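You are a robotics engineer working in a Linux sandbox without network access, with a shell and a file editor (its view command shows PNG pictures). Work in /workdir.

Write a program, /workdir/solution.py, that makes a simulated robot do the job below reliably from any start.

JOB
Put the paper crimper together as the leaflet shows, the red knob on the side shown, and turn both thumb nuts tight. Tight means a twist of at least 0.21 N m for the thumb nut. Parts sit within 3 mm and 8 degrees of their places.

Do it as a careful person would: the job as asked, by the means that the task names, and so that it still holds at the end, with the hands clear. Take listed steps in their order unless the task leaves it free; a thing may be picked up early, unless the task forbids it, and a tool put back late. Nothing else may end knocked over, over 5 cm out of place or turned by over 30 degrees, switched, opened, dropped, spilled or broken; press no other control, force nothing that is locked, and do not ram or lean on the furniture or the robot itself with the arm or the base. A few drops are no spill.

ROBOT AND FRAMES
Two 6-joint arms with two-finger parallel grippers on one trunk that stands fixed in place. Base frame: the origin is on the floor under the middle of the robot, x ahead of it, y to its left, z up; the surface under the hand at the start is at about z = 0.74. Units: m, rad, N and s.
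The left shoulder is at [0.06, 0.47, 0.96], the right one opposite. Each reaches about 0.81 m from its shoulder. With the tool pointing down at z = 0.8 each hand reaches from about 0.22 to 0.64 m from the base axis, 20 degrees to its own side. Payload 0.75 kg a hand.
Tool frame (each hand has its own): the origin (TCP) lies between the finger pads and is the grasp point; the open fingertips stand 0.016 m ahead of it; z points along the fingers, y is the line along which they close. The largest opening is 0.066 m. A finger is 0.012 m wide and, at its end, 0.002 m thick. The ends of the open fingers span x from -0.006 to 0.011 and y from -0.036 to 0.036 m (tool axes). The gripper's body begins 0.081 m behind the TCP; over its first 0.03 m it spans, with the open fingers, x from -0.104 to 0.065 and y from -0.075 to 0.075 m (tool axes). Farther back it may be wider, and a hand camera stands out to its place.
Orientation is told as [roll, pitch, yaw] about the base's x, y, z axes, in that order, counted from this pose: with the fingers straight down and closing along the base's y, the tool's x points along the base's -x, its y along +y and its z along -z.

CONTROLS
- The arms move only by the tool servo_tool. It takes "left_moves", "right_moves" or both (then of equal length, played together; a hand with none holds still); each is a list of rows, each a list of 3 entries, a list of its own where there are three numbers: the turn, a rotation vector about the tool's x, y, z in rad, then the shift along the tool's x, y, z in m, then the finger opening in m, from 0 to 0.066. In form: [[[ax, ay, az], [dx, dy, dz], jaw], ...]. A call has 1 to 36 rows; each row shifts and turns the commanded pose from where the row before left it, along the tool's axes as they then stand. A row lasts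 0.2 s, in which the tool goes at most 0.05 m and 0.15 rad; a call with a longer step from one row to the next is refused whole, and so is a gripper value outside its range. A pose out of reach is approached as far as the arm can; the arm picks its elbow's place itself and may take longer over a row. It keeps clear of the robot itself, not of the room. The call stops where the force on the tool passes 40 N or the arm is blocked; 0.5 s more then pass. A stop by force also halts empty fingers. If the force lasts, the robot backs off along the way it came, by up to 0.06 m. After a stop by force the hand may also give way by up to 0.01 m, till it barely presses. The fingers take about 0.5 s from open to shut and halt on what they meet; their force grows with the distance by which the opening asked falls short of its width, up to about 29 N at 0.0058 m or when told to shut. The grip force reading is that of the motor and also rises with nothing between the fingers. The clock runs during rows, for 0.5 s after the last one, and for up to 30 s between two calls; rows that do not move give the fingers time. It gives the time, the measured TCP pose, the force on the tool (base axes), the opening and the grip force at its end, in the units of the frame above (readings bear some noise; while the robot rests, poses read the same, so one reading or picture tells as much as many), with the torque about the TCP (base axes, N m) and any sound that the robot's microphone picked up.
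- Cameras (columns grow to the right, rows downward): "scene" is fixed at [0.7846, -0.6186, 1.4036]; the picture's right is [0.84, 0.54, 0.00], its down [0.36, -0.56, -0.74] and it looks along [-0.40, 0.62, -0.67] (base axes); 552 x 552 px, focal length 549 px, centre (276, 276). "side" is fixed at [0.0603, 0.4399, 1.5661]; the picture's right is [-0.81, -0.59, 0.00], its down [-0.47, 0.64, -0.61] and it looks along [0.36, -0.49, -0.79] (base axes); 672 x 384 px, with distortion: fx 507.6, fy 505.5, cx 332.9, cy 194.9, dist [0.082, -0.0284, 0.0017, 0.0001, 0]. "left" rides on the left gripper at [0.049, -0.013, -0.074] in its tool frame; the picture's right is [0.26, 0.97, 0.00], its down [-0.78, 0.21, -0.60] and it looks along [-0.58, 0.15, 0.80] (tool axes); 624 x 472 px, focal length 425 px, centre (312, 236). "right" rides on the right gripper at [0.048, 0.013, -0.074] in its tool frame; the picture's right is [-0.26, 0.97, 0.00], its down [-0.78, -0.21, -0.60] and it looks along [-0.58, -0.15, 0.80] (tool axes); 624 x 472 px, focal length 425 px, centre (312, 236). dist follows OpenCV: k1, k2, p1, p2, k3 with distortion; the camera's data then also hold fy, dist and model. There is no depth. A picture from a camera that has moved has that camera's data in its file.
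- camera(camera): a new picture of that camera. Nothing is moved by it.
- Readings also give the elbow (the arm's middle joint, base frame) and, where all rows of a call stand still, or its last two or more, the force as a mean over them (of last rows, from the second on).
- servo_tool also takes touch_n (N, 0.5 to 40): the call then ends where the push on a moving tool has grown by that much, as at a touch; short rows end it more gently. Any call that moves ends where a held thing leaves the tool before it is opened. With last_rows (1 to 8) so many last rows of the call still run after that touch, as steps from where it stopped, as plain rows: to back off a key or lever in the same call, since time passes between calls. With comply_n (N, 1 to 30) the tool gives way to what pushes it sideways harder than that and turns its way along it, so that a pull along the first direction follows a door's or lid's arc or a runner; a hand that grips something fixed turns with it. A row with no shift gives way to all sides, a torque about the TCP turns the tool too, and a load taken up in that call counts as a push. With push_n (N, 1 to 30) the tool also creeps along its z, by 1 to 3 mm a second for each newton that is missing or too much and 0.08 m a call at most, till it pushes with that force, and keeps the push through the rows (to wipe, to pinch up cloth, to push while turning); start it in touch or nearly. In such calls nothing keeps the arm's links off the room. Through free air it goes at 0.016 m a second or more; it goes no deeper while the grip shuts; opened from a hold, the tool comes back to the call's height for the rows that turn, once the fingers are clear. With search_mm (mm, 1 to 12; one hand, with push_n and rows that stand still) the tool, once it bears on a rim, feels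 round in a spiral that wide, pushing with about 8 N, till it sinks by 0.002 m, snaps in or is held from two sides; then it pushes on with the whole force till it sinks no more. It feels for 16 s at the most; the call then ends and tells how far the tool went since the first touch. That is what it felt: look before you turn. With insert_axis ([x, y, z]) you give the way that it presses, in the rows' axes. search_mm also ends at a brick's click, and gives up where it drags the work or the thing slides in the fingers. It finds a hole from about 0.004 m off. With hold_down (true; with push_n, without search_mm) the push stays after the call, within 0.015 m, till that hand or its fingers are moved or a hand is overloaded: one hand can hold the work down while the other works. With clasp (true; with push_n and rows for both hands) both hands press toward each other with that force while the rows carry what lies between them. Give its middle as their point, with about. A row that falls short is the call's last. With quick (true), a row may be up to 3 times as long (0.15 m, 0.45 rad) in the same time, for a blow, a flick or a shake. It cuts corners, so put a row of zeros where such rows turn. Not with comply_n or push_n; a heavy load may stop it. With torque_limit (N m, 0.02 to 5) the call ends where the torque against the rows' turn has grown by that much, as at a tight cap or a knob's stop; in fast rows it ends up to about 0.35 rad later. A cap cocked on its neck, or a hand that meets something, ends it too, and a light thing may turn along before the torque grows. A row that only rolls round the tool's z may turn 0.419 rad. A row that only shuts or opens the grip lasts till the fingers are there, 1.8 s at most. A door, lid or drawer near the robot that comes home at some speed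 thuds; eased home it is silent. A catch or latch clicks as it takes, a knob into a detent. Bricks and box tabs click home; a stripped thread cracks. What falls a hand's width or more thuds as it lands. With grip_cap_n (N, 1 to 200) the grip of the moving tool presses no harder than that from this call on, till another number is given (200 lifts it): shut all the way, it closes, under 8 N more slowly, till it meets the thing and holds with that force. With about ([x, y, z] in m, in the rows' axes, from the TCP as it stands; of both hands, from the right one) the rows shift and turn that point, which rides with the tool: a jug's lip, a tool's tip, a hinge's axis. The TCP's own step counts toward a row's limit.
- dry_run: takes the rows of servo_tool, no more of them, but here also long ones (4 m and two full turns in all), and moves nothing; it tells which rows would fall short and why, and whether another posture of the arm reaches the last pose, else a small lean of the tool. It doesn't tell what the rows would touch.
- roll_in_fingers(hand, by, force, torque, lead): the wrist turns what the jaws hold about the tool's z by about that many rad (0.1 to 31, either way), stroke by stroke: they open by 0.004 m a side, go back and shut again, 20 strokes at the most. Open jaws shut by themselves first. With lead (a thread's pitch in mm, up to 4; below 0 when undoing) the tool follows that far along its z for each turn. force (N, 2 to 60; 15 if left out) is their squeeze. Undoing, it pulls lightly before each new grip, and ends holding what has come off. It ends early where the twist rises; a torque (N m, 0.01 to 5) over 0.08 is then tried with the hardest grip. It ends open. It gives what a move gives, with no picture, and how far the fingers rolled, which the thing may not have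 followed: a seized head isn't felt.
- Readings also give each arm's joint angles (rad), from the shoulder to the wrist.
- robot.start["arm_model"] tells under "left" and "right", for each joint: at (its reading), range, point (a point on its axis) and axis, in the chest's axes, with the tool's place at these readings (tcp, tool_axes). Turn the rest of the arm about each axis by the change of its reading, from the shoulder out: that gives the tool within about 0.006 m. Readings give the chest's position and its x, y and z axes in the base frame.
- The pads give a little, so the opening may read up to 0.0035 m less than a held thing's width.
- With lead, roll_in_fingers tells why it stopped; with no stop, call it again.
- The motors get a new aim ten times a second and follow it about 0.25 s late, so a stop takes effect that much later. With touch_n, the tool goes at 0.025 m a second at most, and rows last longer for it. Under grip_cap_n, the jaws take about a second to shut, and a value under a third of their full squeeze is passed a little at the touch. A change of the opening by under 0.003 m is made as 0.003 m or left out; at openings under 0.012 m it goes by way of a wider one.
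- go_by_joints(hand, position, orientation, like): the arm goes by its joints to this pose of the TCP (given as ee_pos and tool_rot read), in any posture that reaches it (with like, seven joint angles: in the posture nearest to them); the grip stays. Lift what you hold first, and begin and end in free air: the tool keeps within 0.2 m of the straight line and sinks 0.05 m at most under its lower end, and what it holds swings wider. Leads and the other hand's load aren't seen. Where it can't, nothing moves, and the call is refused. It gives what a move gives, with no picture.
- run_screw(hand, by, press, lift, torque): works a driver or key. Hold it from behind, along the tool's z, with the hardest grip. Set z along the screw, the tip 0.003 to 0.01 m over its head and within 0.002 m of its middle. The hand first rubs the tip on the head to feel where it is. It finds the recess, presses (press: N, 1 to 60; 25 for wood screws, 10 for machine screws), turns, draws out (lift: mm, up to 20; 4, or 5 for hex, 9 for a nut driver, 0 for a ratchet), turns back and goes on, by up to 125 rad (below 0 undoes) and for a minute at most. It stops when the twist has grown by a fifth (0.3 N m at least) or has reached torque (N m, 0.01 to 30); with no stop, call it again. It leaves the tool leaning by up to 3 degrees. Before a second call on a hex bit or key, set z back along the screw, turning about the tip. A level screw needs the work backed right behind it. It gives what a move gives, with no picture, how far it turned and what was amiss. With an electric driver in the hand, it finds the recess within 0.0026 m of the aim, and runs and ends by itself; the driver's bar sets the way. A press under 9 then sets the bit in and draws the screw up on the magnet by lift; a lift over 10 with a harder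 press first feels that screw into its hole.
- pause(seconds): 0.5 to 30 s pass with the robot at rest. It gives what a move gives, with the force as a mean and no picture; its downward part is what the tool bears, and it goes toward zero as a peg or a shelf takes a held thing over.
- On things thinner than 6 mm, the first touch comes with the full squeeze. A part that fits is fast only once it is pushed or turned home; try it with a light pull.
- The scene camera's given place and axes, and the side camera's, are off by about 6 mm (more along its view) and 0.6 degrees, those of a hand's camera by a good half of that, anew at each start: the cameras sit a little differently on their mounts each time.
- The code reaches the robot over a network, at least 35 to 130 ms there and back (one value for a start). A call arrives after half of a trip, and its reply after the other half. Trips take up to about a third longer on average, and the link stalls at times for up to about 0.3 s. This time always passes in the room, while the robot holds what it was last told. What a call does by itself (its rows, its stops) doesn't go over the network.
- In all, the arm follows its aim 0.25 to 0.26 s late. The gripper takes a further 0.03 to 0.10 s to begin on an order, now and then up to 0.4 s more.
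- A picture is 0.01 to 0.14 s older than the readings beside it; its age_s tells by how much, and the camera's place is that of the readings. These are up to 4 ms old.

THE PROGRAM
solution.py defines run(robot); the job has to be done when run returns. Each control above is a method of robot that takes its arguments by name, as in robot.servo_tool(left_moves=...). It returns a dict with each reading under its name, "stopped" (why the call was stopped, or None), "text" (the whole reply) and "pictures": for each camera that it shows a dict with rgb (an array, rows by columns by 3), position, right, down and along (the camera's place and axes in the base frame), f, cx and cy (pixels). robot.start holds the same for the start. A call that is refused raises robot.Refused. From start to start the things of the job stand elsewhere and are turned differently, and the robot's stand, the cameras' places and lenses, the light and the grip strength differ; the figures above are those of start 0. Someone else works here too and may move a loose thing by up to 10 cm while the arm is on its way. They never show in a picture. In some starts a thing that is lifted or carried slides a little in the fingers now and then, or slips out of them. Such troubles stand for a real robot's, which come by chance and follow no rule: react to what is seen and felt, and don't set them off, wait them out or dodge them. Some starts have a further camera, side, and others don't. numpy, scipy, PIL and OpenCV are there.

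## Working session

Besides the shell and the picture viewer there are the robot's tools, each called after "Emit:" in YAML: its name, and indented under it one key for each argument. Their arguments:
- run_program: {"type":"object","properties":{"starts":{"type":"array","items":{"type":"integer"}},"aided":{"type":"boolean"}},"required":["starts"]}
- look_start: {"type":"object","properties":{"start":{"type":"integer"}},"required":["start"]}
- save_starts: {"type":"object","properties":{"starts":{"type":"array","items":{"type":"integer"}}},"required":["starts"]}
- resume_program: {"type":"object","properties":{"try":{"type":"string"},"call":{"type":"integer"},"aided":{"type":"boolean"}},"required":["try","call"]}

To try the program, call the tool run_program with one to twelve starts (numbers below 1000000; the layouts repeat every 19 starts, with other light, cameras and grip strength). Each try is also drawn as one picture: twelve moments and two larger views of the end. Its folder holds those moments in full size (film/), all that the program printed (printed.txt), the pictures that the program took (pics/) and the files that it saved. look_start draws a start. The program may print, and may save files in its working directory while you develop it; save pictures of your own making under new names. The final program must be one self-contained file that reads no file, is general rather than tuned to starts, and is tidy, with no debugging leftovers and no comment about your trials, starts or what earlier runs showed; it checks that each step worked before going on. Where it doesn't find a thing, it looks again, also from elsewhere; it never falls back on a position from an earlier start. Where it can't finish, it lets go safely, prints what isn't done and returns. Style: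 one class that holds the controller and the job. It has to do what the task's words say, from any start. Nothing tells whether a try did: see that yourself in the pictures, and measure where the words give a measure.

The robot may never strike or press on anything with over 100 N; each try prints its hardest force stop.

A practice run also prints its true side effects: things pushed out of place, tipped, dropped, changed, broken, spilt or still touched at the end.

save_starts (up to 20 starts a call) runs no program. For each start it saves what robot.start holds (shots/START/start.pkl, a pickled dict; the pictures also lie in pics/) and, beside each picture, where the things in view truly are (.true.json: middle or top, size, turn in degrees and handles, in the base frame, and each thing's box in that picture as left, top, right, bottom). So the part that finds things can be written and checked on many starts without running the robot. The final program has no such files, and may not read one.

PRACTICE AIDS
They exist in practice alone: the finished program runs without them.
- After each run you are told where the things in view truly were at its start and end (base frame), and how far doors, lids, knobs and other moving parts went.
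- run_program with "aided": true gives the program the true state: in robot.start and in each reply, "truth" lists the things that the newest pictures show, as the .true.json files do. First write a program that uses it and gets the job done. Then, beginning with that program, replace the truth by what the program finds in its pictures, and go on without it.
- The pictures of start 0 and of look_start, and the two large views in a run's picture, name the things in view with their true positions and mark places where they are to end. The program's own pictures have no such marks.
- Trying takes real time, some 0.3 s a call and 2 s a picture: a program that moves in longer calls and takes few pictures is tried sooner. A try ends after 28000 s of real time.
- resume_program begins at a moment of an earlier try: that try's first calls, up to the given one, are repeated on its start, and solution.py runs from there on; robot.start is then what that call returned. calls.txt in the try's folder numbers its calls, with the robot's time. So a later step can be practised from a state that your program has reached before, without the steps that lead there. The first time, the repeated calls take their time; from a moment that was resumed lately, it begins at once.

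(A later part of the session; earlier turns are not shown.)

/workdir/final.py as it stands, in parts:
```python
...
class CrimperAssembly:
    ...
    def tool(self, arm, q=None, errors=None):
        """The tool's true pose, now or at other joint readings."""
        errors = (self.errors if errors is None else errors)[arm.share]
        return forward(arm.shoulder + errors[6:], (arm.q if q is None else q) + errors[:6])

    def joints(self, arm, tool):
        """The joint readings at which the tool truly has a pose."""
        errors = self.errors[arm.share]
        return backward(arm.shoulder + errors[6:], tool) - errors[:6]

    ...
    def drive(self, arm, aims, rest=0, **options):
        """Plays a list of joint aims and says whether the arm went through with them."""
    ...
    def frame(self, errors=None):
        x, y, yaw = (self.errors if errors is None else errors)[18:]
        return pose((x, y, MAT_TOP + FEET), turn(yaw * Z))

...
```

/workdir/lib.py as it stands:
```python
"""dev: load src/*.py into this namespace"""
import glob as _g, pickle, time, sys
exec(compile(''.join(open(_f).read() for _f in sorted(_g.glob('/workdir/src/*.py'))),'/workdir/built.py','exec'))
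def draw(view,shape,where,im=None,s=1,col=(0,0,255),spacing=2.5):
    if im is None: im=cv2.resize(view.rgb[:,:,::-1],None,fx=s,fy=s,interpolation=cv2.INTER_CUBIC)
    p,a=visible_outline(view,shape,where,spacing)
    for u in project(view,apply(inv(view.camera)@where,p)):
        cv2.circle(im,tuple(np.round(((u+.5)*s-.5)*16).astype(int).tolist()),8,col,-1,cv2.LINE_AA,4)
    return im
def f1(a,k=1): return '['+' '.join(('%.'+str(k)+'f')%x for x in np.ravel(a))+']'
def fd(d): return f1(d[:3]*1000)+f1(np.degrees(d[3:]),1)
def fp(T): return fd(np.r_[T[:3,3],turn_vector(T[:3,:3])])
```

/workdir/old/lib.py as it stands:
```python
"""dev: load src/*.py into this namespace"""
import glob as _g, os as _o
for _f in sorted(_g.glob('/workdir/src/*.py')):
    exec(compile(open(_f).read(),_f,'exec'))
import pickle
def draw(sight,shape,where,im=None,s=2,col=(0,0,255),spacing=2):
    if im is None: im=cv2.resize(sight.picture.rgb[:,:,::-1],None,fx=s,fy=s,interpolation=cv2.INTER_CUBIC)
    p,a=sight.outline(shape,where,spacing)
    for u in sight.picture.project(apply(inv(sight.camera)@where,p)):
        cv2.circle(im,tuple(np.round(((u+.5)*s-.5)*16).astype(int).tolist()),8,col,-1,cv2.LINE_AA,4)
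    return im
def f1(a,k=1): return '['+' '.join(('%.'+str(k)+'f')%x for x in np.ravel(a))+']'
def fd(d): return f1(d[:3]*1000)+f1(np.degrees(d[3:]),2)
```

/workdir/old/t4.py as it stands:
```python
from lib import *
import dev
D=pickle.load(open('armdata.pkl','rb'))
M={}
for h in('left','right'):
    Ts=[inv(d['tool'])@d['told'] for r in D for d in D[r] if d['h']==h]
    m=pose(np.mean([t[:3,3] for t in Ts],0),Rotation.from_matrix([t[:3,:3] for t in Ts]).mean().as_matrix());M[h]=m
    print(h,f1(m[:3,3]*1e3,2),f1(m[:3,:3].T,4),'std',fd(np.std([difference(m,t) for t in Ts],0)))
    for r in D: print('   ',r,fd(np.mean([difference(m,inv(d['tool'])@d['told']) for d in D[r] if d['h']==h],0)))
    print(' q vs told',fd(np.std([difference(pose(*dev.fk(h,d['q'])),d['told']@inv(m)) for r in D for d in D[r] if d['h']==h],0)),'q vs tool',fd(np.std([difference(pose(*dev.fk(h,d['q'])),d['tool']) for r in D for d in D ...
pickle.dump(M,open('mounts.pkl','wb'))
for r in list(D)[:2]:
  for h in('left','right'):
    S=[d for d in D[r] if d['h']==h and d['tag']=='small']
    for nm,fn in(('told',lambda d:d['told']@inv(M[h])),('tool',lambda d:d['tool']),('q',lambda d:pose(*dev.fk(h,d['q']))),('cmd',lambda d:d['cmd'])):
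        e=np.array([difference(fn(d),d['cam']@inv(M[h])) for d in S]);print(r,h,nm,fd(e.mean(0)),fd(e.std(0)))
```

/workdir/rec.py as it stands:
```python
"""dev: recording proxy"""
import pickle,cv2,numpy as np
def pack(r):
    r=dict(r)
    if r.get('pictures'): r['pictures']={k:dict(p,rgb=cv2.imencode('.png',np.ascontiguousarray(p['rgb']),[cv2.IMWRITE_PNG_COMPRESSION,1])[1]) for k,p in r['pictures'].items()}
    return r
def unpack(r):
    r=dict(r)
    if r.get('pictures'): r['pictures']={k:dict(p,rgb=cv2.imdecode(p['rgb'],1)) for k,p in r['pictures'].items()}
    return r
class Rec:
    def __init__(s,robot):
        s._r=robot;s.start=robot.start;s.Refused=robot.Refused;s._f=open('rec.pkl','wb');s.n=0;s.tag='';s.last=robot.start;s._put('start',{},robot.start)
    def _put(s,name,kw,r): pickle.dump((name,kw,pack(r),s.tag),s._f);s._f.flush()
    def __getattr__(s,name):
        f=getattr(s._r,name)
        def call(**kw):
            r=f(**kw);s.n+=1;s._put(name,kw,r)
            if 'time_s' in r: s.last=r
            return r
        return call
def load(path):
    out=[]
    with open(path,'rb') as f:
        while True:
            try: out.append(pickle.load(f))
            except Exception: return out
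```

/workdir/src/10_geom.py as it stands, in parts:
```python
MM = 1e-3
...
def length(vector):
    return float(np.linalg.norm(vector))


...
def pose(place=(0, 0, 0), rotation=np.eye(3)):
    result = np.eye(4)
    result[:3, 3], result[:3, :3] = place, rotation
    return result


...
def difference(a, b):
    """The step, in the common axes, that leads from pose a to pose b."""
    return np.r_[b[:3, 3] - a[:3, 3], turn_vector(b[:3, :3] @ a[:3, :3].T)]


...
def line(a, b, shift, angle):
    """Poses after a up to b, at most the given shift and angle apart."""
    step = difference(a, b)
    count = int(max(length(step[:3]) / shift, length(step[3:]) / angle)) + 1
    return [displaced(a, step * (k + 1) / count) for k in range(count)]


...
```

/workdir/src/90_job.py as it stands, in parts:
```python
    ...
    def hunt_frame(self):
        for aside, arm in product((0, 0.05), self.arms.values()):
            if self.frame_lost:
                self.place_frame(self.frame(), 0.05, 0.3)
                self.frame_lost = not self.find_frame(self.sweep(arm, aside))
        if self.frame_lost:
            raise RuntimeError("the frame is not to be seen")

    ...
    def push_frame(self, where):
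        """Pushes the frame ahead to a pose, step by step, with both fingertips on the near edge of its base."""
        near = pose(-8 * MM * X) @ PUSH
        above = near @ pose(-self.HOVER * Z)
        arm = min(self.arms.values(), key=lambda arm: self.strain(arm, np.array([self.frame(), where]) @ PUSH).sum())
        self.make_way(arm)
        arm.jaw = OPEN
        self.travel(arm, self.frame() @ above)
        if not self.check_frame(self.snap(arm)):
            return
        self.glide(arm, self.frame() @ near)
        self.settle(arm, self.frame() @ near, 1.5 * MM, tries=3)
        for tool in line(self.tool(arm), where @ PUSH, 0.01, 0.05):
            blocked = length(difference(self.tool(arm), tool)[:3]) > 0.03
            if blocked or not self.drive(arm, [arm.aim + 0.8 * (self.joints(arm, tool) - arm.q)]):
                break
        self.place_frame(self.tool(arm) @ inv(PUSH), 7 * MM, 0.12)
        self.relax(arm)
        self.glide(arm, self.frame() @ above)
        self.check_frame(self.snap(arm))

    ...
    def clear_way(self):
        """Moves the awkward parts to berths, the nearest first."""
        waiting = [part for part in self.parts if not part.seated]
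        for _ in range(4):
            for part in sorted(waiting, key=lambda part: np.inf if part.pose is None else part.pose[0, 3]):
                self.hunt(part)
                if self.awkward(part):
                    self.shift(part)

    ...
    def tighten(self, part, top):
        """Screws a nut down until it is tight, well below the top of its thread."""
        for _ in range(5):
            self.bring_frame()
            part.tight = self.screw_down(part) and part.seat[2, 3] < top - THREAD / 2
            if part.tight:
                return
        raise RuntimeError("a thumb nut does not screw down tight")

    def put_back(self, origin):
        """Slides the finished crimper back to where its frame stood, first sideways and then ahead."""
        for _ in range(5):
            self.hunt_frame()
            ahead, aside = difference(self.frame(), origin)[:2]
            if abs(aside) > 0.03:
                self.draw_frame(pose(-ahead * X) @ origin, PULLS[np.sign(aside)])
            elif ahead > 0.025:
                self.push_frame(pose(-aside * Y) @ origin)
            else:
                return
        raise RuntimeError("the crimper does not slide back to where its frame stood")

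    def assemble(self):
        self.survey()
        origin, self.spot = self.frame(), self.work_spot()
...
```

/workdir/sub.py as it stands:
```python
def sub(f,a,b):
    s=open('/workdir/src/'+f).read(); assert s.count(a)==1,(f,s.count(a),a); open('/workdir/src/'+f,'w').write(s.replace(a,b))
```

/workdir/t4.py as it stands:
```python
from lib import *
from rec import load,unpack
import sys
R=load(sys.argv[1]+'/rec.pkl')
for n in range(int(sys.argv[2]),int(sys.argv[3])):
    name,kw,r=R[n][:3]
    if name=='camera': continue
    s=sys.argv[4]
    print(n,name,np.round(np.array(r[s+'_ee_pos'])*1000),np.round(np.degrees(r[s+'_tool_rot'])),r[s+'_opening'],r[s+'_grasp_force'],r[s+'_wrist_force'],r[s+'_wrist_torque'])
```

```bash
cd /workdir; grep -n "def displaced" -A4 src/10_geom.py; cat > e.py <<'E'
from sub import sub
sub('90_job.py','''        for tool in line(self.tool(arm), where @ PUSH, 0.01, 0.05):
            blocked = length(difference(self.tool(arm), tool)[:3]) > 0.03
            if blocked or not self.drive(arm, [arm.aim + 0.8 * (self.joints(arm, tool) - arm.q)]):
                break
''','''        for _ in range(25):
            rest = difference(self.tool(arm), where @ PUSH)[0]
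            lead = self.joints(arm, pose((0.014 - rest) * X) @ where @ PUSH) - arm.q
            if rest < 8 * MM or not self.drive(arm, [arm.aim + 0.8 * lead]):
                break
''')
sub('90_job.py','''        for _ in range(5):
            self.hunt_frame()
            ahead, aside''','''        for _ in range(4):
            self.hunt_frame()
            ahead, aside''')
sub('90_job.py','''            else:
                return
        raise RuntimeError("the crimper does not slide back to where its frame stood")
''','''        if self.frame_lost or length(difference(self.frame(), origin)[:2]) > 0.04:
            raise RuntimeError("the crimper does not slide back to where its frame stood")
''')
E
./py e.py; ./build dev
```

```text
72:def displaced(t, step):
73-    return pose(t[:3, 3] + step[:3], turn(step[3:]) @ t[:3, :3])
74-
75-
76-def lifted(t, height):
1601 lines
```

Emit:
run_program:
  starts: [210,229,238,226,213,214,217]
  aided: false

```text
start 210: the program ran to its end; ended at 1028 s after 584 calls; force stops 0; side effects: none; picture: runs/055_start210/film.png
truly, at the start (base frame, m): roller with red knob middle [0.472, -0.322, 0.767], turned 153.0 degrees; plain roller middle [0.654, -0.285, 0.777], turned -90.0 degrees; brass spacer block middle [0.387, -0.065, 0.758], turned -99.0 degrees; nylon pressure block middle [0.4, -0.11, 0.757], turned -36.0 degrees; brass spacer block middle [0.557, -0.132, 0.758], turned 15.0 degrees; nylon pressure block middle [0.495, 0.215, 0.757], turned -131.0 degrees; crimper bridge middle [0.65, 0.235, 0.761], turned -90.0 degrees; feed plate middle [0.555, 0.285, 0.762], turned -90.0 degrees; thumb nut middle [0.398, 0.347, 0.756], turned -178.0 degrees; thumb nut middle [0.459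, -0.414, 0.756], turned -117.0 degrees
truly, at the end (base frame, m): roller with red knob middle [0.588, -0.034, 0.791], turned -90.0 degrees; plain roller middle [0.589, -0.019, 0.822], turned -90.0 degrees; brass spacer block middle [0.589, 0.039, 0.806], turned 90.0 degrees; nylon pressure block middle [0.589, -0.077, 0.836], turned -90.0 degrees; brass spacer block middle [0.589, -0.077, 0.806], turned 90.0 degrees; nylon pressure block middle [0.589, 0.039, 0.836], turned -90.0 degrees; crimper bridge middle [0.588, -0.02, 0.849], turned -90.0 degrees; feed plate middle [0.534, -0.019, 0.797], turned -90.0 degrees; thumb nut middle [0.572, 0.039, 0.861], turned 90.0 degrees; thumb nut middle [0.606, -0.077, 0.861], turned -93.0 degrees
The crimper is put together and both nuts are tight.

start 229: the program ran to its end; ended at 622 s after 381 calls; force stops 0; side effects: none; picture: runs/055_start229/film.png
truly, at the start (base frame, m): roller with red knob middle [0.472, -0.322, 0.767], turned 153.0 degrees; plain roller middle [0.654, -0.285, 0.777], turned -90.0 degrees; brass spacer block middle [0.387, -0.065, 0.758], turned -99.0 degrees; nylon pressure block middle [0.4, -0.11, 0.757], turned -36.0 degrees; brass spacer block middle [0.557, -0.132, 0.758], turned 15.0 degrees; nylon pressure block middle [0.495, 0.215, 0.757], turned -131.0 degrees; crimper bridge middle [0.65, 0.235, 0.761], turned -90.0 degrees; feed plate middle [0.555, 0.285, 0.762], turned -90.0 degrees; thumb nut middle [0.398, 0.347, 0.756], turned -178.0 degrees; thumb nut middle [0.459, -0.414, 0.756], turned -117.0 degrees; crimper frame middle [0.568, -0.025, 0.808], turned -90.0 degrees; crimper project board middle [0.55, -0.025, 0.759], turned -90.0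 degrees
truly, at the end (base frame, m): roller with red knob middle [0.448, -0.036, 0.791], turned -96.0 degrees; plain roller middle [0.45, -0.02, 0.823], turned -96.0 degrees; brass spacer block middle [0.456, 0.037, 0.806], turned -96.0 degrees; nylon pressure block middle [0.444, -0.079, 0.838], turned -96.0 degrees; brass spacer block middle [0.444, -0.079, 0.808], turned -96.0 degrees; nylon pressure block middle [0.456, 0.037, 0.837], turned -96.0 degrees; crimper bridge middle [0.449, -0.02, 0.85], turned -96.0 degrees; feed plate middle [0.396, -0.015, 0.797], turned -96.0 degrees; thumb nut middle [0.449, 0.038, 0.867], turned -78.0 degrees; thumb nut middle [0.459, -0.414, 0.756], turned -117.0 degrees
Stopped: a thumb nut does not screw down tight
Not done: thumb nut not in place, left thumb nut not tight, right thumb nut not tight

start 238: the program ran to its end; ended at 1081 s after 654 calls; force stops 1, the hardest at 40 N; side effects: none; picture: runs/055_start238/film.png
truly, at the start (base frame, m): roller with red knob middle [0.569, -0.3, 0.777], turned -90.0 degrees; plain roller middle [0.654, -0.285, 0.777], turned -90.0 degrees; brass spacer block middle [0.411, -0.143, 0.758], turned 61.0 degrees; nylon pressure block middle [0.437, -0.099, 0.757], turned -22.0 degrees; brass spacer block middle [0.393, -0.296, 0.758], turned -180.0 degrees; nylon pressure block middle [0.429, -0.026, 0.757], turned 72.0 degrees; crimper bridge middle [0.65, 0.235, 0.761], turned -90.0 degrees; feed plate middle [0.555, 0.285, 0.762], turned -90.0 degrees; thumb nut middle [0.406, 0.336, 0.756], turned 68.0 degrees; thumb nut middle [0.418, -0.383, 0.756], turned -51.0 degrees; crimper frame middle [0.568, -0.025, 0.808], turned -90.0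 degrees; crimper project board middle [0.55, -0.025, 0.759], turned -90.0 degrees
truly, at the end (base frame, m): roller with red knob middle [0.588, -0.042, 0.791], turned -90.0 degrees; plain roller middle [0.589, -0.027, 0.822], turned -90.0 degrees; brass spacer block middle [0.589, 0.031, 0.806], turned 90.0 degrees; nylon pressure block middle [0.589, -0.085, 0.836], turned -90.0 degrees; brass spacer block middle [0.588, -0.085, 0.806], turned 90.0 degrees; nylon pressure block middle [0.589, 0.031, 0.836], turned 90.0 degrees; crimper bridge middle [0.588, -0.028, 0.849], turned -90.0 degrees; feed plate middle [0.534, -0.027, 0.797], turned -90.0 degrees; thumb nut middle [0.572, 0.031, 0.861], turned 18.0 degrees; thumb nut middle [0.606, -0.085, 0.861], turned -25.0 degrees
The crimper is put together and both nuts are tight.

start 226: the program ran to its end; ended at 1043 s after 608 calls; force stops 0; side effects: none; picture: runs/055_start226/film.png
truly, at the start (base frame, m): roller with red knob middle [0.519, -0.2, 0.777], turned -90.0 degrees; plain roller middle [0.604, -0.185, 0.777], turned -90.0 degrees; brass spacer block middle [0.314, -0.053, 0.751], turned 111.0 degrees; nylon pressure block middle [0.311, 0.054, 0.751], turned 78.0 degrees; brass spacer block middle [0.425, 0.027, 0.758], turned 58.0 degrees; nylon pressure block middle [0.432, 0.269, 0.757], turned -54.0 degrees; crimper bridge middle [0.6, 0.335, 0.761], turned -90.0 degrees; feed plate middle [0.505, 0.385, 0.762], turned -90.0 degrees; thumb nut middle [0.381, 0.405, 0.756], turned -107.0 degrees; thumb nut middle [0.403, -0.26, 0.756], turned 20.0 degrees; crimper frame middle [0.518, 0.075, 0.808], turned -90.0 degrees; crimper project board middle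 [0.5, 0.075, 0.759], turned -90.0 degrees
truly, at the end (base frame, m): roller with red knob middle [0.539, 0.056, 0.791], turned -90.0 degrees; plain roller middle [0.54, 0.071, 0.822], turned -90.0 degrees; brass spacer block middle [0.539, 0.013, 0.806], turned 90.0 degrees; nylon pressure block middle [0.539, 0.013, 0.836], turned 90.0 degrees; brass spacer block middle [0.539, 0.129, 0.806], turned 90.0 degrees; nylon pressure block middle [0.54, 0.129, 0.836], turned -90.0 degrees; crimper bridge middle [0.539, 0.072, 0.849], turned -90.0 degrees; feed plate middle [0.485, 0.071, 0.797], turned -90.0 degrees; thumb nut middle [0.523, 0.129, 0.861], turned 167.0 degrees; thumb nut middle [0.556, 0.013, 0.861], turned -40.0 degrees
The crimper is put together and both nuts are tight.

start 213: the program ran to its end; ended at 1014 s after 618 calls; force stops 0; side effects: none; picture: runs/055_start213/film.png
truly, at the start (base frame, m): roller with red knob middle [0.469, -0.2, 0.777], turned -90.0 degrees; plain roller middle [0.554, -0.185, 0.777], turned -90.0 degrees; brass spacer block middle [0.268, -0.132, 0.751], turned -32.0 degrees; nylon pressure block middle [0.267, 0.078, 0.75], turned -52.0 degrees; brass spacer block middle [0.332, -0.009, 0.758], turned -3.0 degrees; nylon pressure block middle [0.333, 0.223, 0.757], turned 93.0 degrees; crimper bridge middle [0.55, 0.335, 0.761], turned -90.0 degrees; feed plate middle [0.455, 0.385, 0.762], turned -90.0 degrees; thumb nut middle [0.335, 0.401, 0.756], turned 71.0 degrees; thumb nut middle [0.39, -0.286, 0.756], turned -94.0 degrees; crimper frame middle [0.468, 0.075, 0.808], turned -90.0 degrees; crimper project board middle [0.45, 0.075, 0.759], turned -90.0 degrees
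truly, at the end (base frame, m): roller with red knob middle [0.486, 0.058, 0.791], turned -90.0 degrees; plain roller middle [0.487, 0.073, 0.822], turned -90.0 degrees; brass spacer block middle [0.487, 0.015, 0.806], turned 90.0 degrees; nylon pressure block middle [0.487, 0.015, 0.836], turned -90.0 degrees; brass spacer block middle [0.486, 0.131, 0.806], turned 90.0 degrees; nylon pressure block middle [0.486, 0.131, 0.836], turned 90.0 degrees; crimper bridge middle [0.486, 0.072, 0.849], turned -90.0 degrees; feed plate middle [0.432, 0.072, 0.797], turned -90.0 degrees; thumb nut middle [0.469, 0.131, 0.861], turned -16.0 degrees; thumb nut middle [0.504, 0.015, 0.861], turned -136.0 degrees
The crimper is put together and both nuts are tight.

start 214: the program ran to its end; ended at 1034 s after 643 calls; force stops 0; side effects: none; picture: runs/055_start214/film.png
truly, at the start (base frame, m): roller with red knob middle [0.424, -0.347, 0.767], turned 179.0 degrees; plain roller middle [0.604, -0.235, 0.777], turned -90.0 degrees; brass spacer block middle [0.314, -0.255, 0.751], turned -69.0 degrees; nylon pressure block middle [0.439, 0.239, 0.757], turned -26.0 degrees; brass spacer block middle [0.48, -0.077, 0.758], turned -23.0 degrees; nylon pressure block middle [0.383, -0.085, 0.757], turned -83.0 degrees; crimper bridge middle [0.6, 0.285, 0.761], turned -90.0 degrees; feed plate middle [0.505, 0.335, 0.762], turned -90.0 degrees; thumb nut middle [0.35, 0.3, 0.756], turned -39.0 degrees; thumb nut middle [0.387, -0.252, 0.756], turned -72.0 degrees; crimper frame middle [0.518, 0.025, 0.808], turned -90.0 degrees; crimper project board middle [0.5, 0.025, 0.759], turned -90.0 degrees
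truly, at the end (base frame, m): roller with red knob middle [0.529, 0.008, 0.791], turned -90.0 degrees; plain roller middle [0.53, 0.023, 0.822], turned -90.0 degrees; brass spacer block middle [0.53, -0.035, 0.806], turned -90.0 degrees; nylon pressure block middle [0.53, 0.081, 0.836], turned 90.0 degrees; brass spacer block middle [0.529, 0.081, 0.806], turned -90.0 degrees; nylon pressure block middle [0.53, -0.035, 0.836], turned -90.0 degrees; crimper bridge middle [0.53, 0.023, 0.849], turned 90.0 degrees; feed plate middle [0.475, 0.022, 0.797], turned -90.0 degrees; thumb nut middle [0.512, 0.081, 0.861], turned -110.0 degrees; thumb nut middle [0.547, -0.035, 0.861], turned 23.0 degrees
The crimper is put together and both nuts are tight.

start 217: the program ran to its end; ended at 1106 s after 680 calls; force stops 0; side effects: none; picture: runs/055_start217/film.png
truly, at the start (base frame, m): roller with red knob middle [0.519, -0.25, 0.777], turned -90.0 degrees; plain roller middle [0.604, -0.235, 0.777], turned -90.0 degrees; brass spacer block middle [0.354, 0.15, 0.758], turned -143.0 degrees; nylon pressure block middle [0.397, 0.278, 0.757], turned -17.0 degrees; brass spacer block middle [0.35, -0.039, 0.758], turned 88.0 degrees; nylon pressure block middle [0.32, 0.314, 0.751], turned -87.0 degrees; crimper bridge middle [0.6, 0.285, 0.761], turned -90.0 degrees; feed plate middle [0.505, 0.335, 0.762], turned -90.0 degrees; thumb nut middle [0.369, 0.379, 0.756], turned 0.0 degrees; thumb nut middle [0.38, -0.338, 0.756], turned -16.0 degrees; crimper frame middle [0.517, 0.025, 0.808], turned -90.0 degrees; crimper project board middle [0.5, 0.025, 0.759], turned -90.0 degrees
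truly, at the end (base frame, m): roller with red knob middle [0.532, 0.005, 0.791], turned -90.0 degrees; plain roller middle [0.532, 0.02, 0.822], turned -90.0 degrees; brass spacer block middle [0.532, 0.078, 0.806], turned -90.0 degrees; nylon pressure block middle [0.532, -0.038, 0.836], turned -90.0 degrees; brass spacer block middle [0.532, -0.038, 0.806], turned -90.0 degrees; nylon pressure block middle [0.532, 0.078, 0.836], turned -90.0 degrees; crimper bridge middle [0.532, 0.021, 0.849], turned -90.0 degrees; feed plate middle [0.477, 0.02, 0.797], turned -90.0 degrees; thumb nut middle [0.515, 0.078, 0.861], turned -86.0 degrees; thumb nut middle [0.549, -0.038, 0.861], turned -51.0 degrees
The crimper is put together and both nuts are tight.
```

```bash
cd /workdir; grep -n '>install' runs/055_start229/log.txt; awk '/>install thumb/{f=1} f' runs/055_start229/log.txt | cut -c1-140 | head -110
```

```text
135:  81   152 >install feed.l
189: 116   212 >install knob.r
231: 143   258 >install brass.l
272: 166   292 >install brass.r
314: 189   328 >install plain.r
353: 211   356 >install nylon.l
391: 232   386 >install nylon.r
430: 253   419 >install bridge.l
473: 279   468 >install thumb.l
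 279   468 >install thumb.l
 279   468  plan l thumb.l   -> plan c0.02 lean 0>0 at [402 350 756] 
 279   468  >take l thumb.l  
 279   468    plan l thumb.l   -> plan c0.02 lean 0>0 at [402 350 756] 
 280   474    travel l [406 349 832] -> True [-0.7 -0.6 -1.5][-0.0 0.2 0.0]
 281   474    relocate thumb.l  -> True [401.2 349.7 756.1][0.3 0.0 -12.3]
 281   474    plan l thumb.l   -> plan c0.03 lean 0>0 at [401 350 756] 
 281   474   hover l thumb.l   -> plan c0.03 lean 0>0 at [401 350 756] 
 282   476    glide l [405 349 786] -> True [-1.2 0.4 0.4][0.1 -0.2 -0.2]
 283   476    relocate thumb.l  -> True [401.5 349.8 755.8][0.3 0.1 -12.2]
 284   477    glide l [405 349 771] -> True [0.1 2.1 -0.6][0.2 0.1 0.3]
 285   478    settle l [405 349 771] 0.0012 -> True [0.1 0.5 0.9][-0.2 0.1 0.1]
 285   478   close_in l thumb.l plan c0.03 lean 0>0 at [401 350 756] -> True 
 286   479   set_jaw l 0 -> True 26.0
 287   480   glide l [405 349 805] -> True [-0.3 -1.5 0.8][0.0 -0.0 -0.1]
 288   480   inspect l  2.5000 -> True [3.6 0.0 14.4][1.1 179.8 0.7]
 288   480     fit m0.93 n287 [-0.6 0.0 -0.5][-0.4 -0.2 0.7] f0.95 s0.97
 288   480  take l thumb.l   -> plan c0.03 lean 0>0 at [401 350 756] 
 288   480  >insert thumb.l [0 0 0]
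 289   486    travel l [448 38 901] -> True [-0.2 1.2 -0.1][0.1 -0.1 -0.1]
 290   486    inspect l  1.2000 -> True [3.6 0.0 14.5][1.3 179.7 0.9]
 290   486      fit m0.92 n289 [0.0 -0.0 -0.0][-0.2 -0.1 0.1] f0.95 s0.97
 290   486    sight_frame  -> m0.78 n146 [0.9 0.8 0.7][-0.0 -0.1 0.1] 
 291   487    glide l [448 38 893] -> True [0.9 0.4 0.1][0.0 -0.0 -0.0]
 293   489    settle l [448 38 892] 0.0008 -> False [0.8 0.3 -3.1][0.2 0.2 -0.1]
 293   489   line_up thumb.l [0 0 0] -> True 
 294   490    glide l [448 38 880] -> True [0.3 0.3 -2.7][-0.0 0.2 0.4]
 295   491   lower thumb.l [0 0 0] -> True 
 296   493    set_jaw l 0.0330 -> True 33.2
 297   494    glide l [440 46 919] -> True [-0.2 -1.7 -0.8][0.3 0.2 -0.1]
 297   494   let_go l 0.0330 0.0400 -> None 
 298   494    sight_frame  -> m0.71 n164 [0.1 -0.2 0.1][-0.0 -0.0 0.2] 
 298   494   check_seat thumb.l -> True 
 298   494     fit m0.74 n230 [-0.8 -0.2 -0.2][0.0 -0.1 0.6] f0.96 s0.95
 298   494  insert thumb.l [0 0 0] -> True 
 298   494 install thumb.l -> None [454.8 -19.2 -7.1]
 298   494 CHECKPOINT tighten
 298   494 >tighten thumb.l 0.1153
 299   500  travel l [445 46 911] -> True [3.1 -3.0 -0.6][-0.8 -0.7 -0.2]
 300   500  sight_frame  -> m0.79 n73 [-0.0 0.0 -0.2][0.0 0.0 0.0] 
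 301   500  sight_nut thumb.l -> True z 115.6 frame [454.0 -19.0 -7.1]
 302   502  glide l [446 44 881] -> True [-0.6 -2.5 4.6][-0.1 -0.4 -0.4]
 303   503  settle l [446 44 881] 0.0012 -> True [0.7 -0.9 1.7][-0.1 -0.3 -0.1]
 305   504  set_jaw l 0 -> True 26.4
 306   511  orbit l 2.0500 -> True jaw 26.4 T -0.01 z 131.6
 308   514  set_jaw l 0.0420 -> True 42.2
 309   520  orbit l -2.0500 -> True jaw 42.2 T -0.02 z 135.0
 310   520  sight_nut thumb.l -> False z 115.6 frame [454.0 -19.0 -7.1]
 311   522   set_jaw l 0.0482 -> True 48.4
 312   524   glide l [442 45 922] -> True [0.5 -0.8 -1.3][0.3 0.3 -0.3]
 312   524  let_go l 0.0482 0.0400 -> None 
 313   524  sight_frame  -> m0.75 n106 [-1.3 0.9 0.1][0.0 0.0 1.2] 
 314   526  travel l [443 45 911] -> True [-0.0 0.5 -4.7][0.5 0.4 -0.2]
 315   526  sight_frame  -> m0.85 n125 [-0.2 0.2 0.0][0.0 -0.0 0.1] 
 316   526  sight_nut thumb.l -> False z 115.6 frame [452.9 -18.0 -5.8]
 317   527   set_jaw l 0.0482 -> True 48.4
 318   528   glide l [435 53 955] -> True [-0.9 -1.8 0.8][0.3 0.1 -0.1]
 318   528  let_go l 0.0482 0.0400 -> None 
 319   528  sight_frame  -> None 
 319   528  sight_frame  -> None 
 320   533   travel l [240 420 1000] -> True [0.9 1.1 -0.9][-0.1 -0.2 -0.4]
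 322   535   glide l [240 340 980] -> True [0.7 -1.7 0.7][-0.1 -0.2 -0.2]
 324   538   glide l [240 100 980] -> True [-0.2 -1.1 -2.7][-0.1 0.0 -0.1]
 326   540   glide l [360 170 950] -> True [0.2 0.1 -1.7][-0.0 -0.2 -0.2]
 328   543   glide l [420 400 970] -> True [0.9 0.8 1.5][0.0 0.3 0.0]
 330   545   glide l [450 240 960] -> True [0.5 1.9 -1.1][0.1 0.2 0.1]
 332   548   travel l [358 100 960] -> True [0.3 1.3 -0.3][0.2 0.0 0.2]
 333   548  sweep l 0 ->  
 333   548   sight_frame  -> m0.95 n249 [1.0 -0.2 -0.1][0.0 0.0 0.3] 
 333   548   sight_frame  -> m0.94 n254 [0.0 -0.0 -0.1][0.0 0.0 -0.0] 
 333   548   sight_frame  -> m0.95 n172 [0.3 -0.0 0.4][-0.0 -0.0 0.0] 
 333   548   sight_frame  -> m0.87 n214 [0.1 -0.6 0.8][-0.1 -0.0 -0.0] 
 333   548   sight_frame  -> m0.84 n198 [-0.3 -0.5 0.6][-0.0 0.0 -0.0] 
 333   548   sight_frame  -> m0.94 n134 [-0.1 2.0 -0.6][0.1 0.1 0.1] 
 333   548   sight_frame  -> None 
 333   548  find_frame  -> True 
 334   554  travel l [444 45 911] -> True [-1.3 -0.9 -0.1][-0.1 -0.2 -0.1]
 335   554  sight_frame  -> m0.74 n98 [-0.4 0.8 0.2][0.0 0.0 -0.0] 
 336   554  sight_nut thumb.l -> False z 115.6 frame [454.2 -18.4 -5.6]
 337   556   set_jaw l 0.0480 -> True 48.0
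 338   557   glide l [437 54 948] -> True [0.4 -0.6 -2.5][0.1 0.1 -0.0]
 338   557  let_go l 0.0480 0.0400 -> None 
 339   557  sight_frame  -> None 
 339   557  sight_frame  -> None 
 340   562   travel l [240 420 1000] -> True [-0.6 -0.4 -0.4][-0.2 -0.3 -0.2]
 342   564   glide l [240 340 980] -> True [-1.5 -1.3 1.3][-0.1 0.0 -0.0]
 344   566   glide l [240 100 980] -> True [-0.1 -2.0 -2.4][-0.2 -0.1 0.1]
 346   569   glide l [360 170 950] -> True [0.8 -0.8 -1.5][0.0 -0.2 -0.3]
 348   572   glide l [420 400 970] -> True [-0.3 2.5 -2.5][-0.0 0.4 -0.1]
 350   574   glide l [450 240 960] -> True [-0.9 -1.2 -0.9][0.3 0.2 0.0]
 352   577   travel l [359 99 960] -> True [0.4 0.8 0.1][0.1 0.2 0.2]
 353   577  sweep l 0 ->  
 353   577   sight_frame  -> m0.93 n242 [-0.2 -0.3 -0.4][0.0 0.0 0.0] 
 353   577   sight_frame  -> m0.93 n251 [0.1 -0.0 -0.4][0.0 0.0 -0.0] 
 353   577   sight_frame  -> m0.94 n167 [0.1 -0.5 0.7][-0.0 -0.0 -0.0] 
 353   577   sight_frame  -> m0.87 n206 [0.6 0.5 -0.5][0.0 -0.0 0.1] 
 353   577   sight_frame  -> m0.84 n195 [0.6 -0.3 0.9][-0.1 -0.0 0.0] 
 353   577   sight_frame  -> m0.94 n131 [-0.3 0.1 -0.4][0.0 0.0 -0.0] 
 353   577   sight_frame  -> None 
 353   577  find_frame  -> True 
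 354   583  travel l [443 45 911] -> True [-0.1 0.6 -2.0][-0.0 -0.0 -0.1]
 355   583  sight_frame  -> m0.82 n117 [-0.7 0.2 -0.2][0.0 0.0 0.0] 
 356   583  sight_nut thumb.l -> False z 115.6 frame [453.7 -18.6 -5.6]
 357   586   set_jaw l 0.0480 -> True 48.0
 358   587   glide l [436 55 951] -> True [0.0 0.8 -0.6][0.3 0.0 0.1]
 358   587  let_go l 0.0480 0.0400 -> None 
 359   587  sight_frame  -> None 
 359   587  sight_frame  -> None 
 360   592   travel l [240 420 1000] -> True [-0.4 -0.1 -0.1][-0.1 -0.2 -0.1]
 362   594   glide l [240 340 980] -> True [-0.7 -1.5 -0.4][0.1 -0.2 -0.1]
```

```bash
cd /workdir; grep -n -B8 -A8 '!!.*force' runs/055_start238/log.txt | cut -c1-200 | head -60; sed -n '108,215p' src/85_hand.py
```

```text
813- 616  1034 tighten thumb.r 0.1153 -> None [450.0 -23.8 -8.4]
814- 616  1034 CHECKPOINT put_back
815- 616  1034 >put_back [589 -22 750]
816- 616  1034  >push_frame [589 -24 750]
817- 619  1045   travel r [326 -5 825] -> True [1.4 -1.9 -1.1][-0.1 -0.4 -0.0]
818- 620  1045   sight_frame  -> m0.80 n365 [0.4 0.2 0.3][-0.0 -0.0 -0.0] 
819- 621  1047   glide r [354 -9 772] -> True [-0.4 -0.5 -0.5][-0.1 -0.3 0.1]
820- 621  1047   settle r [354 -9 772] 0.0015 -> True [-0.4 -0.5 -0.5][-0.1 -0.3 0.1]
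821: 630  1055   !! stopped in row 1 (right hand): the force on the tool passed its limit at 40 N (the readings are from after the stop); the commanded pose is now the measured one ["right joints allo
822- 632  1057   glide r [375 -16 825] -> True [-1.6 0.7 5.2][-0.0 -0.1 0.1]
823- 633  1057   sight_frame  -> m0.76 n535 [-8.4 -8.3 -0.1][-0.0 0.0 0.2] 
824- 633  1057  push_frame [589 -24 750] -> None [491.1 -24.1 0.1]
825- 633  1057  >push_frame [589 -24 750]
826- 635  1060   travel r [366 -24 825] -> True [-0.1 -0.5 1.3][-0.0 -0.2 0.3]
827- 636  1060   sight_frame  -> m0.85 n348 [0.1 -0.1 -0.3][-0.0 0.0 0.0] 
828- 637  1062   glide r [394 -24 772] -> True [-0.1 -0.8 -0.5][-0.2 -0.2 0.2]
829- 637  1062   settle r [394 -24 772] 0.0015 -> True [-0.1 -0.8 -0.5][-0.2 -0.2 0.2]
            arm.held = None
            return
        self.inspect(arm, self.look(arm), 1.5)
        self.glide(arm, ends[end] @ inv(held.pose), speed=0.03)
        self.settle(arm, ends[end] @ inv(held.pose), 1.5 * MM, tries=2)
        self.let_go(arm, held.width + 12 * MM, 0.05)
        part.pose = ends[end]
        self.set_jaw(arm, OPEN)
        if not self.relocate(part, self.look(arm), widely=True):
            part.pose = None

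    # Lowering parts into the frame

    def over_seat(self, part, twin, height):
        """The tool pose that holds a part over its seat with its middle at a height in the frame."""
        return self.frame() @ lifted(part.seat, height - part.seat[2, 3]) @ twin @ inv(part.arm.held.pose)

    def held_height(self, arm):
        return (inv(self.frame()) @ self.tool(arm) @ arm.held.pose)[2, 3]

    def vantages(self, arm, tool):
        """Poses at and about a given one, best first, from which the camera sees the frame past the hand's load."""
        def merit(shift):
            there = pose(shift) @ tool
            if shift.any() and not (self.reaches(arm, there) and self.room(self.load(arm, there), things) > 0.01):
                return -np.inf
            view = Record(**vars(arm.view), arm=arm, q=self.joints(arm, there), opening=arm.opening)
            shape = self.landmark(view)
            count = len(visible_outline(view, shape, self.frame(), 3.0)[0])
            return min(count * (1 if shape is FRAME else 0.75), 160) - 800 * length(shift)

        things = self.things()
        shifts = np.vstack([np.zeros(3), MM * ring(35, 20, sides=8), MM * ring(70, 20, sides=12)])
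        return [pose(shift) @ tool for shift in sorted(shifts, key=merit, reverse=True)[:3]]

    def line_up(self, part, twin):
        """Sights a held part and the frame in one picture, then holds the part just over its way in."""
        arm = part.arm
        for vantage in self.vantages(arm, self.over_seat(part, twin, part.entry + 12 * MM)):
            self.travel(arm, vantage)
            view = self.look(arm)
            if not self.inspect(arm, view, 1.2):
                return False
            if self.check_frame(view):
                break
        lowest = self.over_seat(part, twin, part.seat[2, 3] + part.sort.drop)
        if (self.frame_lost or not self.reaches(arm, lowest, give=0.05)
                or self.room(hand_solids(lowest, arm.opening), self.things()) < -2 * MM):
            return False
        if length((lowest - self.tool(arm))[:2, 3]) > 0.01:
            self.travel(arm, self.over_seat(part, twin, part.entry + 12 * MM))
        self.glide(arm, self.over_seat(part, twin, part.entry + 4 * MM))
        self.settle(arm, self.over_seat(part, twin, part.entry + 3 * MM), 0.8 * MM, tries=2)
        return True

    def wiggle(self, arm, tool, along, across):
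        """Leads the hand to and fro about a pose, along the rollers and across them."""
        phases = np.linspace(0, 2 * np.pi, 25)
        steps = np.c_[across * np.sin(2 * phases), along * np.sin(phases), 0 * phases] @ self.frame()[:3, :3].T
        return self.follow(arm, [self.joints(arm, pose(step) @ tool) for step in steps])

    def lower(self, part, twin):
        """Lowers a lined-up part to just over its seat, wiggling it where it catches; says whether it went in."""
        arm, last = part.arm, part.seat[2, 3] + part.sort.drop
        through = max(last, part.entry - 11 * MM)
        for height in np.linspace(through, last, int((through - last) / (13 * MM) + 0.7) + 1):
            goal = self.over_seat(part, twin, height)
            self.glide(arm, goal, speed=0.025)
            for along, across in np.multiply(part.sort.wiggles, MM):
                if self.held_height(arm) > height + 4.5 * MM:
                    self.wiggle(arm, goal, along, across)
            if self.held_height(arm) > height + 4.5 * MM or not self.holds(arm):
                return False
        if self.held_height(arm) > last + 1.5 * MM:
            self.nudge(arm, np.r_[(last - self.held_height(arm)) * Z, 0, 0, 0])
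        return True

    def check_seat(self, part):
        """Looks, if need be from two places, whether a part that was let go is in its seat or sticks above it."""
        arm, shape = part.arm, part.sort.shape
        for step in ((0.02, 0, 0.015), (0, 0, 0)):
            part.pose = self.frame() @ part.seat
            view = self.look(arm)
            self.check_frame(view)
            self.orient(view, self.things(but=part))
            found = rated_fit(view, part.sort, self.frame() @ part.seat, spread((1, 1, 2), 1.5))
            if found.there and length(found.twist[:3]) < 4 * MM:
                part.pose, part.seated = None, True
                pieces = [apply(part.seat, piece) for piece in shape.pieces] * (part.sort is not NUT)
                self.crimper = solid([piece / MM for piece in self.crimper.pieces + pieces])
                return True
            arm.jaw = OPEN
            self.glide(arm, self.within_reach(arm, pose(step) @ self.tool(arm)))
        rise = part.entry - part.seat[2, 3]
        found = rated_fit(view, part.sort, lifted(part.pose, rise / 2), spread((2, 2, rise / MM / 3 + 2), 5))
        part.pose = found.pose if found.good else None
        return False

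    def insert(self, part, twin):
        """Puts a held part into the frame, or else down again; says whether it is seated."""
        arm = part.arm
        for _ in range(3):
            if not self.line_up(part, twin):
                break
            if self.lower(part, twin):
                self.let_go(arm, arm.held.width + 7 * MM, max(0.04, 0.125 - part.seat[2, 3]))
                return self.check_seat(part)
            self.glide(arm, self.over_seat(part, twin, part.entry + 12 * MM), speed=0.04)
```

```bash
cd /workdir; ./py t4.py runs/055_start229 286 312 left | cut -c1-130; sed -n '335,352p;395,472p' runs/055_start229/log.txt | grep -E 'lower|check_seat|fit|glide|sight_frame|wiggle|settle' | cut -c1-120 | tail -32; ./py t4.py runs/055_start238 620 632 right | cut -c1-130; ls runs/055_start229/pics | grep png | awk -F_ '$1>=285 && $1<=335' | tr '\n' ' '; cat mont.py
```

```text
286 servo_tool [401. 346. 771.] [  1.   1. -12.] 0.026 23.8 [-2.8, 1.0, 2.5] [0.01, -0.15, -0.09]
287 servo_tool [402. 348. 805.] [  1.   1. -11.] 0.026 23.7 [-0.9, 0.1, -4.2] [-0.04, -0.14, -0.03]
289 servo_tool [444.  34. 902.] [  1.   0. -37.] 0.026 23.2 [-9.1, 9.5, -1.5] [-0.01, -0.08, 0.01]
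291 servo_tool [444.  36. 895.] [  1.   1. -37.] 0.026 24.4 [10.2, -12.6, 1.2] [0.07, 0.13, 0.01]
292 servo_tool [444.  36. 896.] [  1.   0. -37.] 0.026 23.7 [-1.9, 2.2, -3.5] [-0.13, -0.08, 0.01]
293 servo_tool [444.  36. 897.] [  1.   0. -37.] 0.026 24.0 [0.3, -0.9, -2.4] [0.01, 0.07, -0.01]
294 servo_tool [444.  36. 884.] [  1.   0. -37.] 0.0253 24.0 [1.7, -1.9, 2.9] [0.09, 0.13, 0.0]
295 servo_tool [444.  36. 881.] [  1.   1. -37.] 0.0253 23.9 [5.5, -8.0, 11.3] [0.14, 0.19, 0.01]
296 servo_tool [444.  36. 881.] [  1.   0. -37.] 0.0332 0.0 [2.4, -3.5, 0.2] [0.09, 0.15, -0.02]
297 servo_tool [437.  46. 922.] [  1.   0. -37.] 0.0332 0.1 [10.2, -11.5, 0.9] [-0.18, -0.02, -0.02]
299 servo_tool [438.  47. 913.] [ 1. -1. 69.] 0.0422 0.0 [2.6, -3.9, 2.1] [0.08, 0.12, -0.03]
302 servo_tool [443.  44. 878.] [ 0. -1. 69.] 0.0422 0.0 [3.3, -3.7, 1.7] [0.02, 0.13, 0.03]
303 servo_tool [442.  43. 881.] [ 0. -1. 69.] 0.0422 0.0 [-8.9, 11.2, -2.1] [-0.15, -0.06, -0.03]
304 servo_tool [440.  44. 876.] [ 1. -1. 69.] 0.0422 0.1 [9.3, -10.4, 1.0] [0.12, 0.07, -0.01]
305 servo_tool [441.  45. 876.] [ 1. -1. 69.] 0.0264 23.9 [2.5, -3.3, -0.6] [-0.07, -0.09, -0.01]
306 servo_tool [436.  36. 882.] [  -0.    0. -166.] 0.0264 24.2 [5.5, -5.9, 0.7] [-0.04, 0.04, -0.01]
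307 servo_tool [436.  36. 882.] [  -0.    0. -166.] 0.0264 24.4 [-2.5, 3.6, -2.2] [-0.06, -0.13, -0.02]
308 servo_tool [436.  36. 882.] [  -0.    0. -166.] 0.0422 0.1 [-5.2, 5.8, -1.7] [-0.07, -0.13, -0.01]
309 servo_tool [441.  40. 886.] [-0. -0. 68.] 0.0422 0.0 [3.6, -2.6, 1.8] [0.07, 0.17, -0.02]
311 servo_tool [442.  40. 884.] [-0. -0. 68.] 0.0484 0.1 [-1.5, 2.9, -1.5] [-0.13, -0.04, 0.0]
 241   402   glide r [494 -194 807] -> True [-0.6 -0.5 -1.4][0.1 0.0 -0.1]
 242   402     fit m0.80 n328 [0.1 0.2 -0.0][0.3 -0.7 0.1] f0.87 s0.94
 244   406      fit m0.81 n327 [0.2 -0.0 -0.2][-0.2 1.7 -0.2] f0.91 s0.94
 244   406    sight_frame  -> m0.79 n192 [-0.3 -0.7 0.1][-0.0 0.0 0.0] 
 245   407    glide r [451 -78 870] -> True [-0.7 0.4 0.2][0.2 -0.3 0.2]
 247   409    settle r [451 -78 869] 0.0008 -> False [-0.0 0.3 -0.5][-0.2 0.3 -0.1]
 248   410    glide r [451 -78 855] -> True [-0.1 -1.4 -8.5][-0.4 0.5 -0.1]
 249   416    wiggle r [451 -78 855] 0.0030 0.0000 -> True [0.2 -0.5 -1.0][-0.0 0.1 -0.1]
 250   417   lower nylon.r [0 0 0] -> True 
 252   419    glide r [450 -76 895] -> True [-0.4 0.4 -1.2][-0.0 0.1 0.1]
 253   419    sight_frame  -> m0.82 n254 [0.1 0.4 -0.0][0.0 -0.0 -0.0] 
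 253   419   check_seat nylon.r -> True 
 253   419     fit m0.68 n231 [0.5 -0.6 1.6][0.1 0.2 -0.2] f0.99 s0.83
 258   431    glide l [647 245 801] -> True [0.7 2.3 -1.2][-0.0 -0.0 0.3]
 260   433    glide l [652 240 772] -> True [-1.2 -0.7 -1.7][-0.2 0.2 -0.1]
 261   434    settle l [652 240 772] 0.0012 -> True [-0.4 -0.8 1.6][0.1 0.2 -0.4]
 263   437   glide l [651 241 806] -> True [1.1 -0.4 2.9][-0.3 -0.6 0.3]
 264   437     fit m0.96 n619 [0.2 0.1 0.6][0.1 -0.0 -0.1] f0.98 s0.74
 266   440      fit m0.95 n618 [-0.0 0.0 -0.1][0.0 0.0 -0.0] f0.99 s0.74
 266   440    sight_frame  -> m0.67 n263 [-0.5 0.7 -0.1][0.0 0.0 0.1] 
 268   444    glide l [453 -19 886] -> True [0.9 -0.1 5.3][-0.1 -0.1 0.1]
 270   445    settle l [453 -19 885] 0.0008 -> False [0.1 -0.2 4.9][-0.3 -0.2 -0.0]
 271   446    glide l [453 -19 871] -> True [-0.7 0.2 -3.7][0.0 0.2 0.3]
 272   448    glide l [453 -19 859] -> True [-0.9 1.2 -10.9][0.7 0.9 1.0]
 273   454    wiggle l [453 -19 859] 0.0030 0.0015 -> True [-0.7 1.3 -10.7][0.6 1.0 0.8]
 274   459    wiggle l [453 -19 859] 0.0045 0.0030 -> True [-1.4 1.7 -10.4][0.4 0.6 0.9]
 275   465    wiggle l [453 -19 859] 0.0065 0.0040 -> True [-3.0 -0.2 -3.9][0.2 0.3 -0.2]
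 276   466   lower bridge.l [0 0 0] -> True 
 278   468    glide l [450 -12 901] -> True [0.3 0.4 0.3][0.2 0.1 -0.0]
 279   468    sight_frame  -> m0.69 n128 [1.8 0.2 0.3][-0.0 -0.1 0.1] 
 279   468   check_seat bridge.l -> True 
 279   468     fit m0.92 n467 [1.0 0.2 0.7][-0.2 0.5 0.7] f0.99 s0.66
621 servo_tool [359. -22. 772.] [  1. -26. -17.] 0.066 0.2 [-3.6, -6.7, 3.2] [-0.16, 0.07, -0.09]
622 servo_tool [362. -30. 757.] [  1. -26. -10.] 0.066 0.0 [-2.0, 9.6, 0.2] [-0.15, -0.07, -0.22]
623 servo_tool [364. -36. 759.] [  1. -26.  -8.] 0.0656 0.0 [-3.9, 12.3, -6.5] [-0.01, 0.07, -0.38]
624 servo_tool [377. -46. 760.] [  0. -26.  -8.] 0.066 0.0 [-6.8, 1.8, -10.6] [0.37, 0.06, -0.14]
625 servo_tool [381. -40. 770.] [  1. -26.  -7.] 0.066 0.0 [-13.7, -1.4, -4.5] [0.05, 0.18, -0.11]
626 servo_tool [393. -35. 780.] [  2. -27.  -8.] 0.066 0.0 [-15.0, 0.1, 7.7] [-0.18, 1.33, -0.63]
627 servo_tool [406. -35. 787.] [  3. -27.  -8.] 0.066 0.0 [-16.6, -8.8, 0.7] [0.0, -0.11, -0.04]
628 servo_tool [412. -31. 783.] [  4. -26.  -9.] 0.066 0.1 [-24.8, -12.4, 7.2] [0.08, -0.42, -0.23]
629 servo_tool [415. -30. 782.] [  3. -26.  -9.] 0.066 0.5 [-33.7, -14.0, 16.4] [-0.28, -0.24, -0.55]
630 servo_tool [414. -30. 782.] [  3. -26.  -9.] 0.066 0.0 [-1.3, -0.9, 3.1] [-0.04, -0.01, -0.07]
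631 servo_tool [414. -30. 782.] [  3. -26.  -9.] 0.066 0.0 [-0.6, 0.7, 1.3] [-0.11, 0.01, -0.09]
286_right.png 291_left.png 293_left.png 298_left.png 300_left.png 314_left.png 316_left.png 318_left.png 324_left.png 326_left.png 334_left.png import sys, cv2, numpy as np
def mont(files,out,cols=2,scale=1.0,rot=False):
    ims=[cv2.imread(f) if isinstance(f,str) else f for f in files]
    if rot: ims=[cv2.rotate(i,cv2.ROTATE_180) for i in ims]
    ims=[cv2.resize(i,None,fx=scale,fy=scale,interpolation=cv2.INTER_CUBIC if scale>1 else cv2.INTER_AREA) for i in ims]
    h=max(i.shape[0] for i in ims);w=max(i.shape[1] for i in ims)
    rows=(len(ims)+cols-1)//cols
    M=np.zeros((rows*h,cols*w,3),np.uint8)
    for k,i in enumerate(ims):
        i=i.copy()
        if isinstance(files[k],str): cv2.putText(i,files[k].split('/')[-1][:-4],(3,14),0,0.5,(0,255,255),1)
        M[k//cols*h:k//cols*h+i.shape[0],k%cols*w:k%cols*w+i.shape[1]]=i
    cv2.imwrite(out,M)
if __name__=='__main__':
    mont(sys.argv[4:],sys.argv[1],int(sys.argv[2]),float(sys.argv[3]))
```

```bash
cd /workdir; cat t4.py; cat rec.py | head -40; ./py mont.py v/a.png 3 0.68 $(for n in 300 314 316 318 324 334; do echo runs/055_start229/pics/${n}_left.png; done)
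```

```text
from lib import *
from rec import load,unpack
import sys
R=load(sys.argv[1]+'/rec.pkl')
for n in range(int(sys.argv[2]),int(sys.argv[3])):
    name,kw,r=R[n][:3]
    if name=='camera': continue
    s=sys.argv[4]
    print(n,name,np.round(np.array(r[s+'_ee_pos'])*1000),np.round(np.degrees(r[s+'_tool_rot'])),r[s+'_opening'],r[s+'_grasp_force'],r[s+'_wrist_force'],r[s+'_wrist_torque'])
"""dev: recording proxy"""
import pickle,cv2,numpy as np
def pack(r):
    r=dict(r)
    if r.get('pictures'): r['pictures']={k:dict(p,rgb=cv2.imencode('.png',np.ascontiguousarray(p['rgb']),[cv2.IMWRITE_PNG_COMPRESSION,1])[1]) for k,p in r['pictures'].items()}
    return r
def unpack(r):
    r=dict(r)
    if r.get('pictures'): r['pictures']={k:dict(p,rgb=cv2.imdecode(p['rgb'],1)) for k,p in r['pictures'].items()}
    return r
class Rec:
    def __init__(s,robot):
        s._r=robot;s.start=robot.start;s.Refused=robot.Refused;s._f=open('rec.pkl','wb');s.n=0;s.tag='';s.last=robot.start;s._put('start',{},robot.start)
    def _put(s,name,kw,r): pickle.dump((name,kw,pack(r),s.tag),s._f);s._f.flush()
    def __getattr__(s,name):
        f=getattr(s._r,name)
        def call(**kw):
            r=f(**kw);s.n+=1;s._put(name,kw,r)
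            if 'time_s' in r: s.last=r
            return r
        return call
def load(path):
    out=[]
    with open(path,'rb') as f:
        while True:
            try: out.append(pickle.load(f))
            except Exception: return out
```

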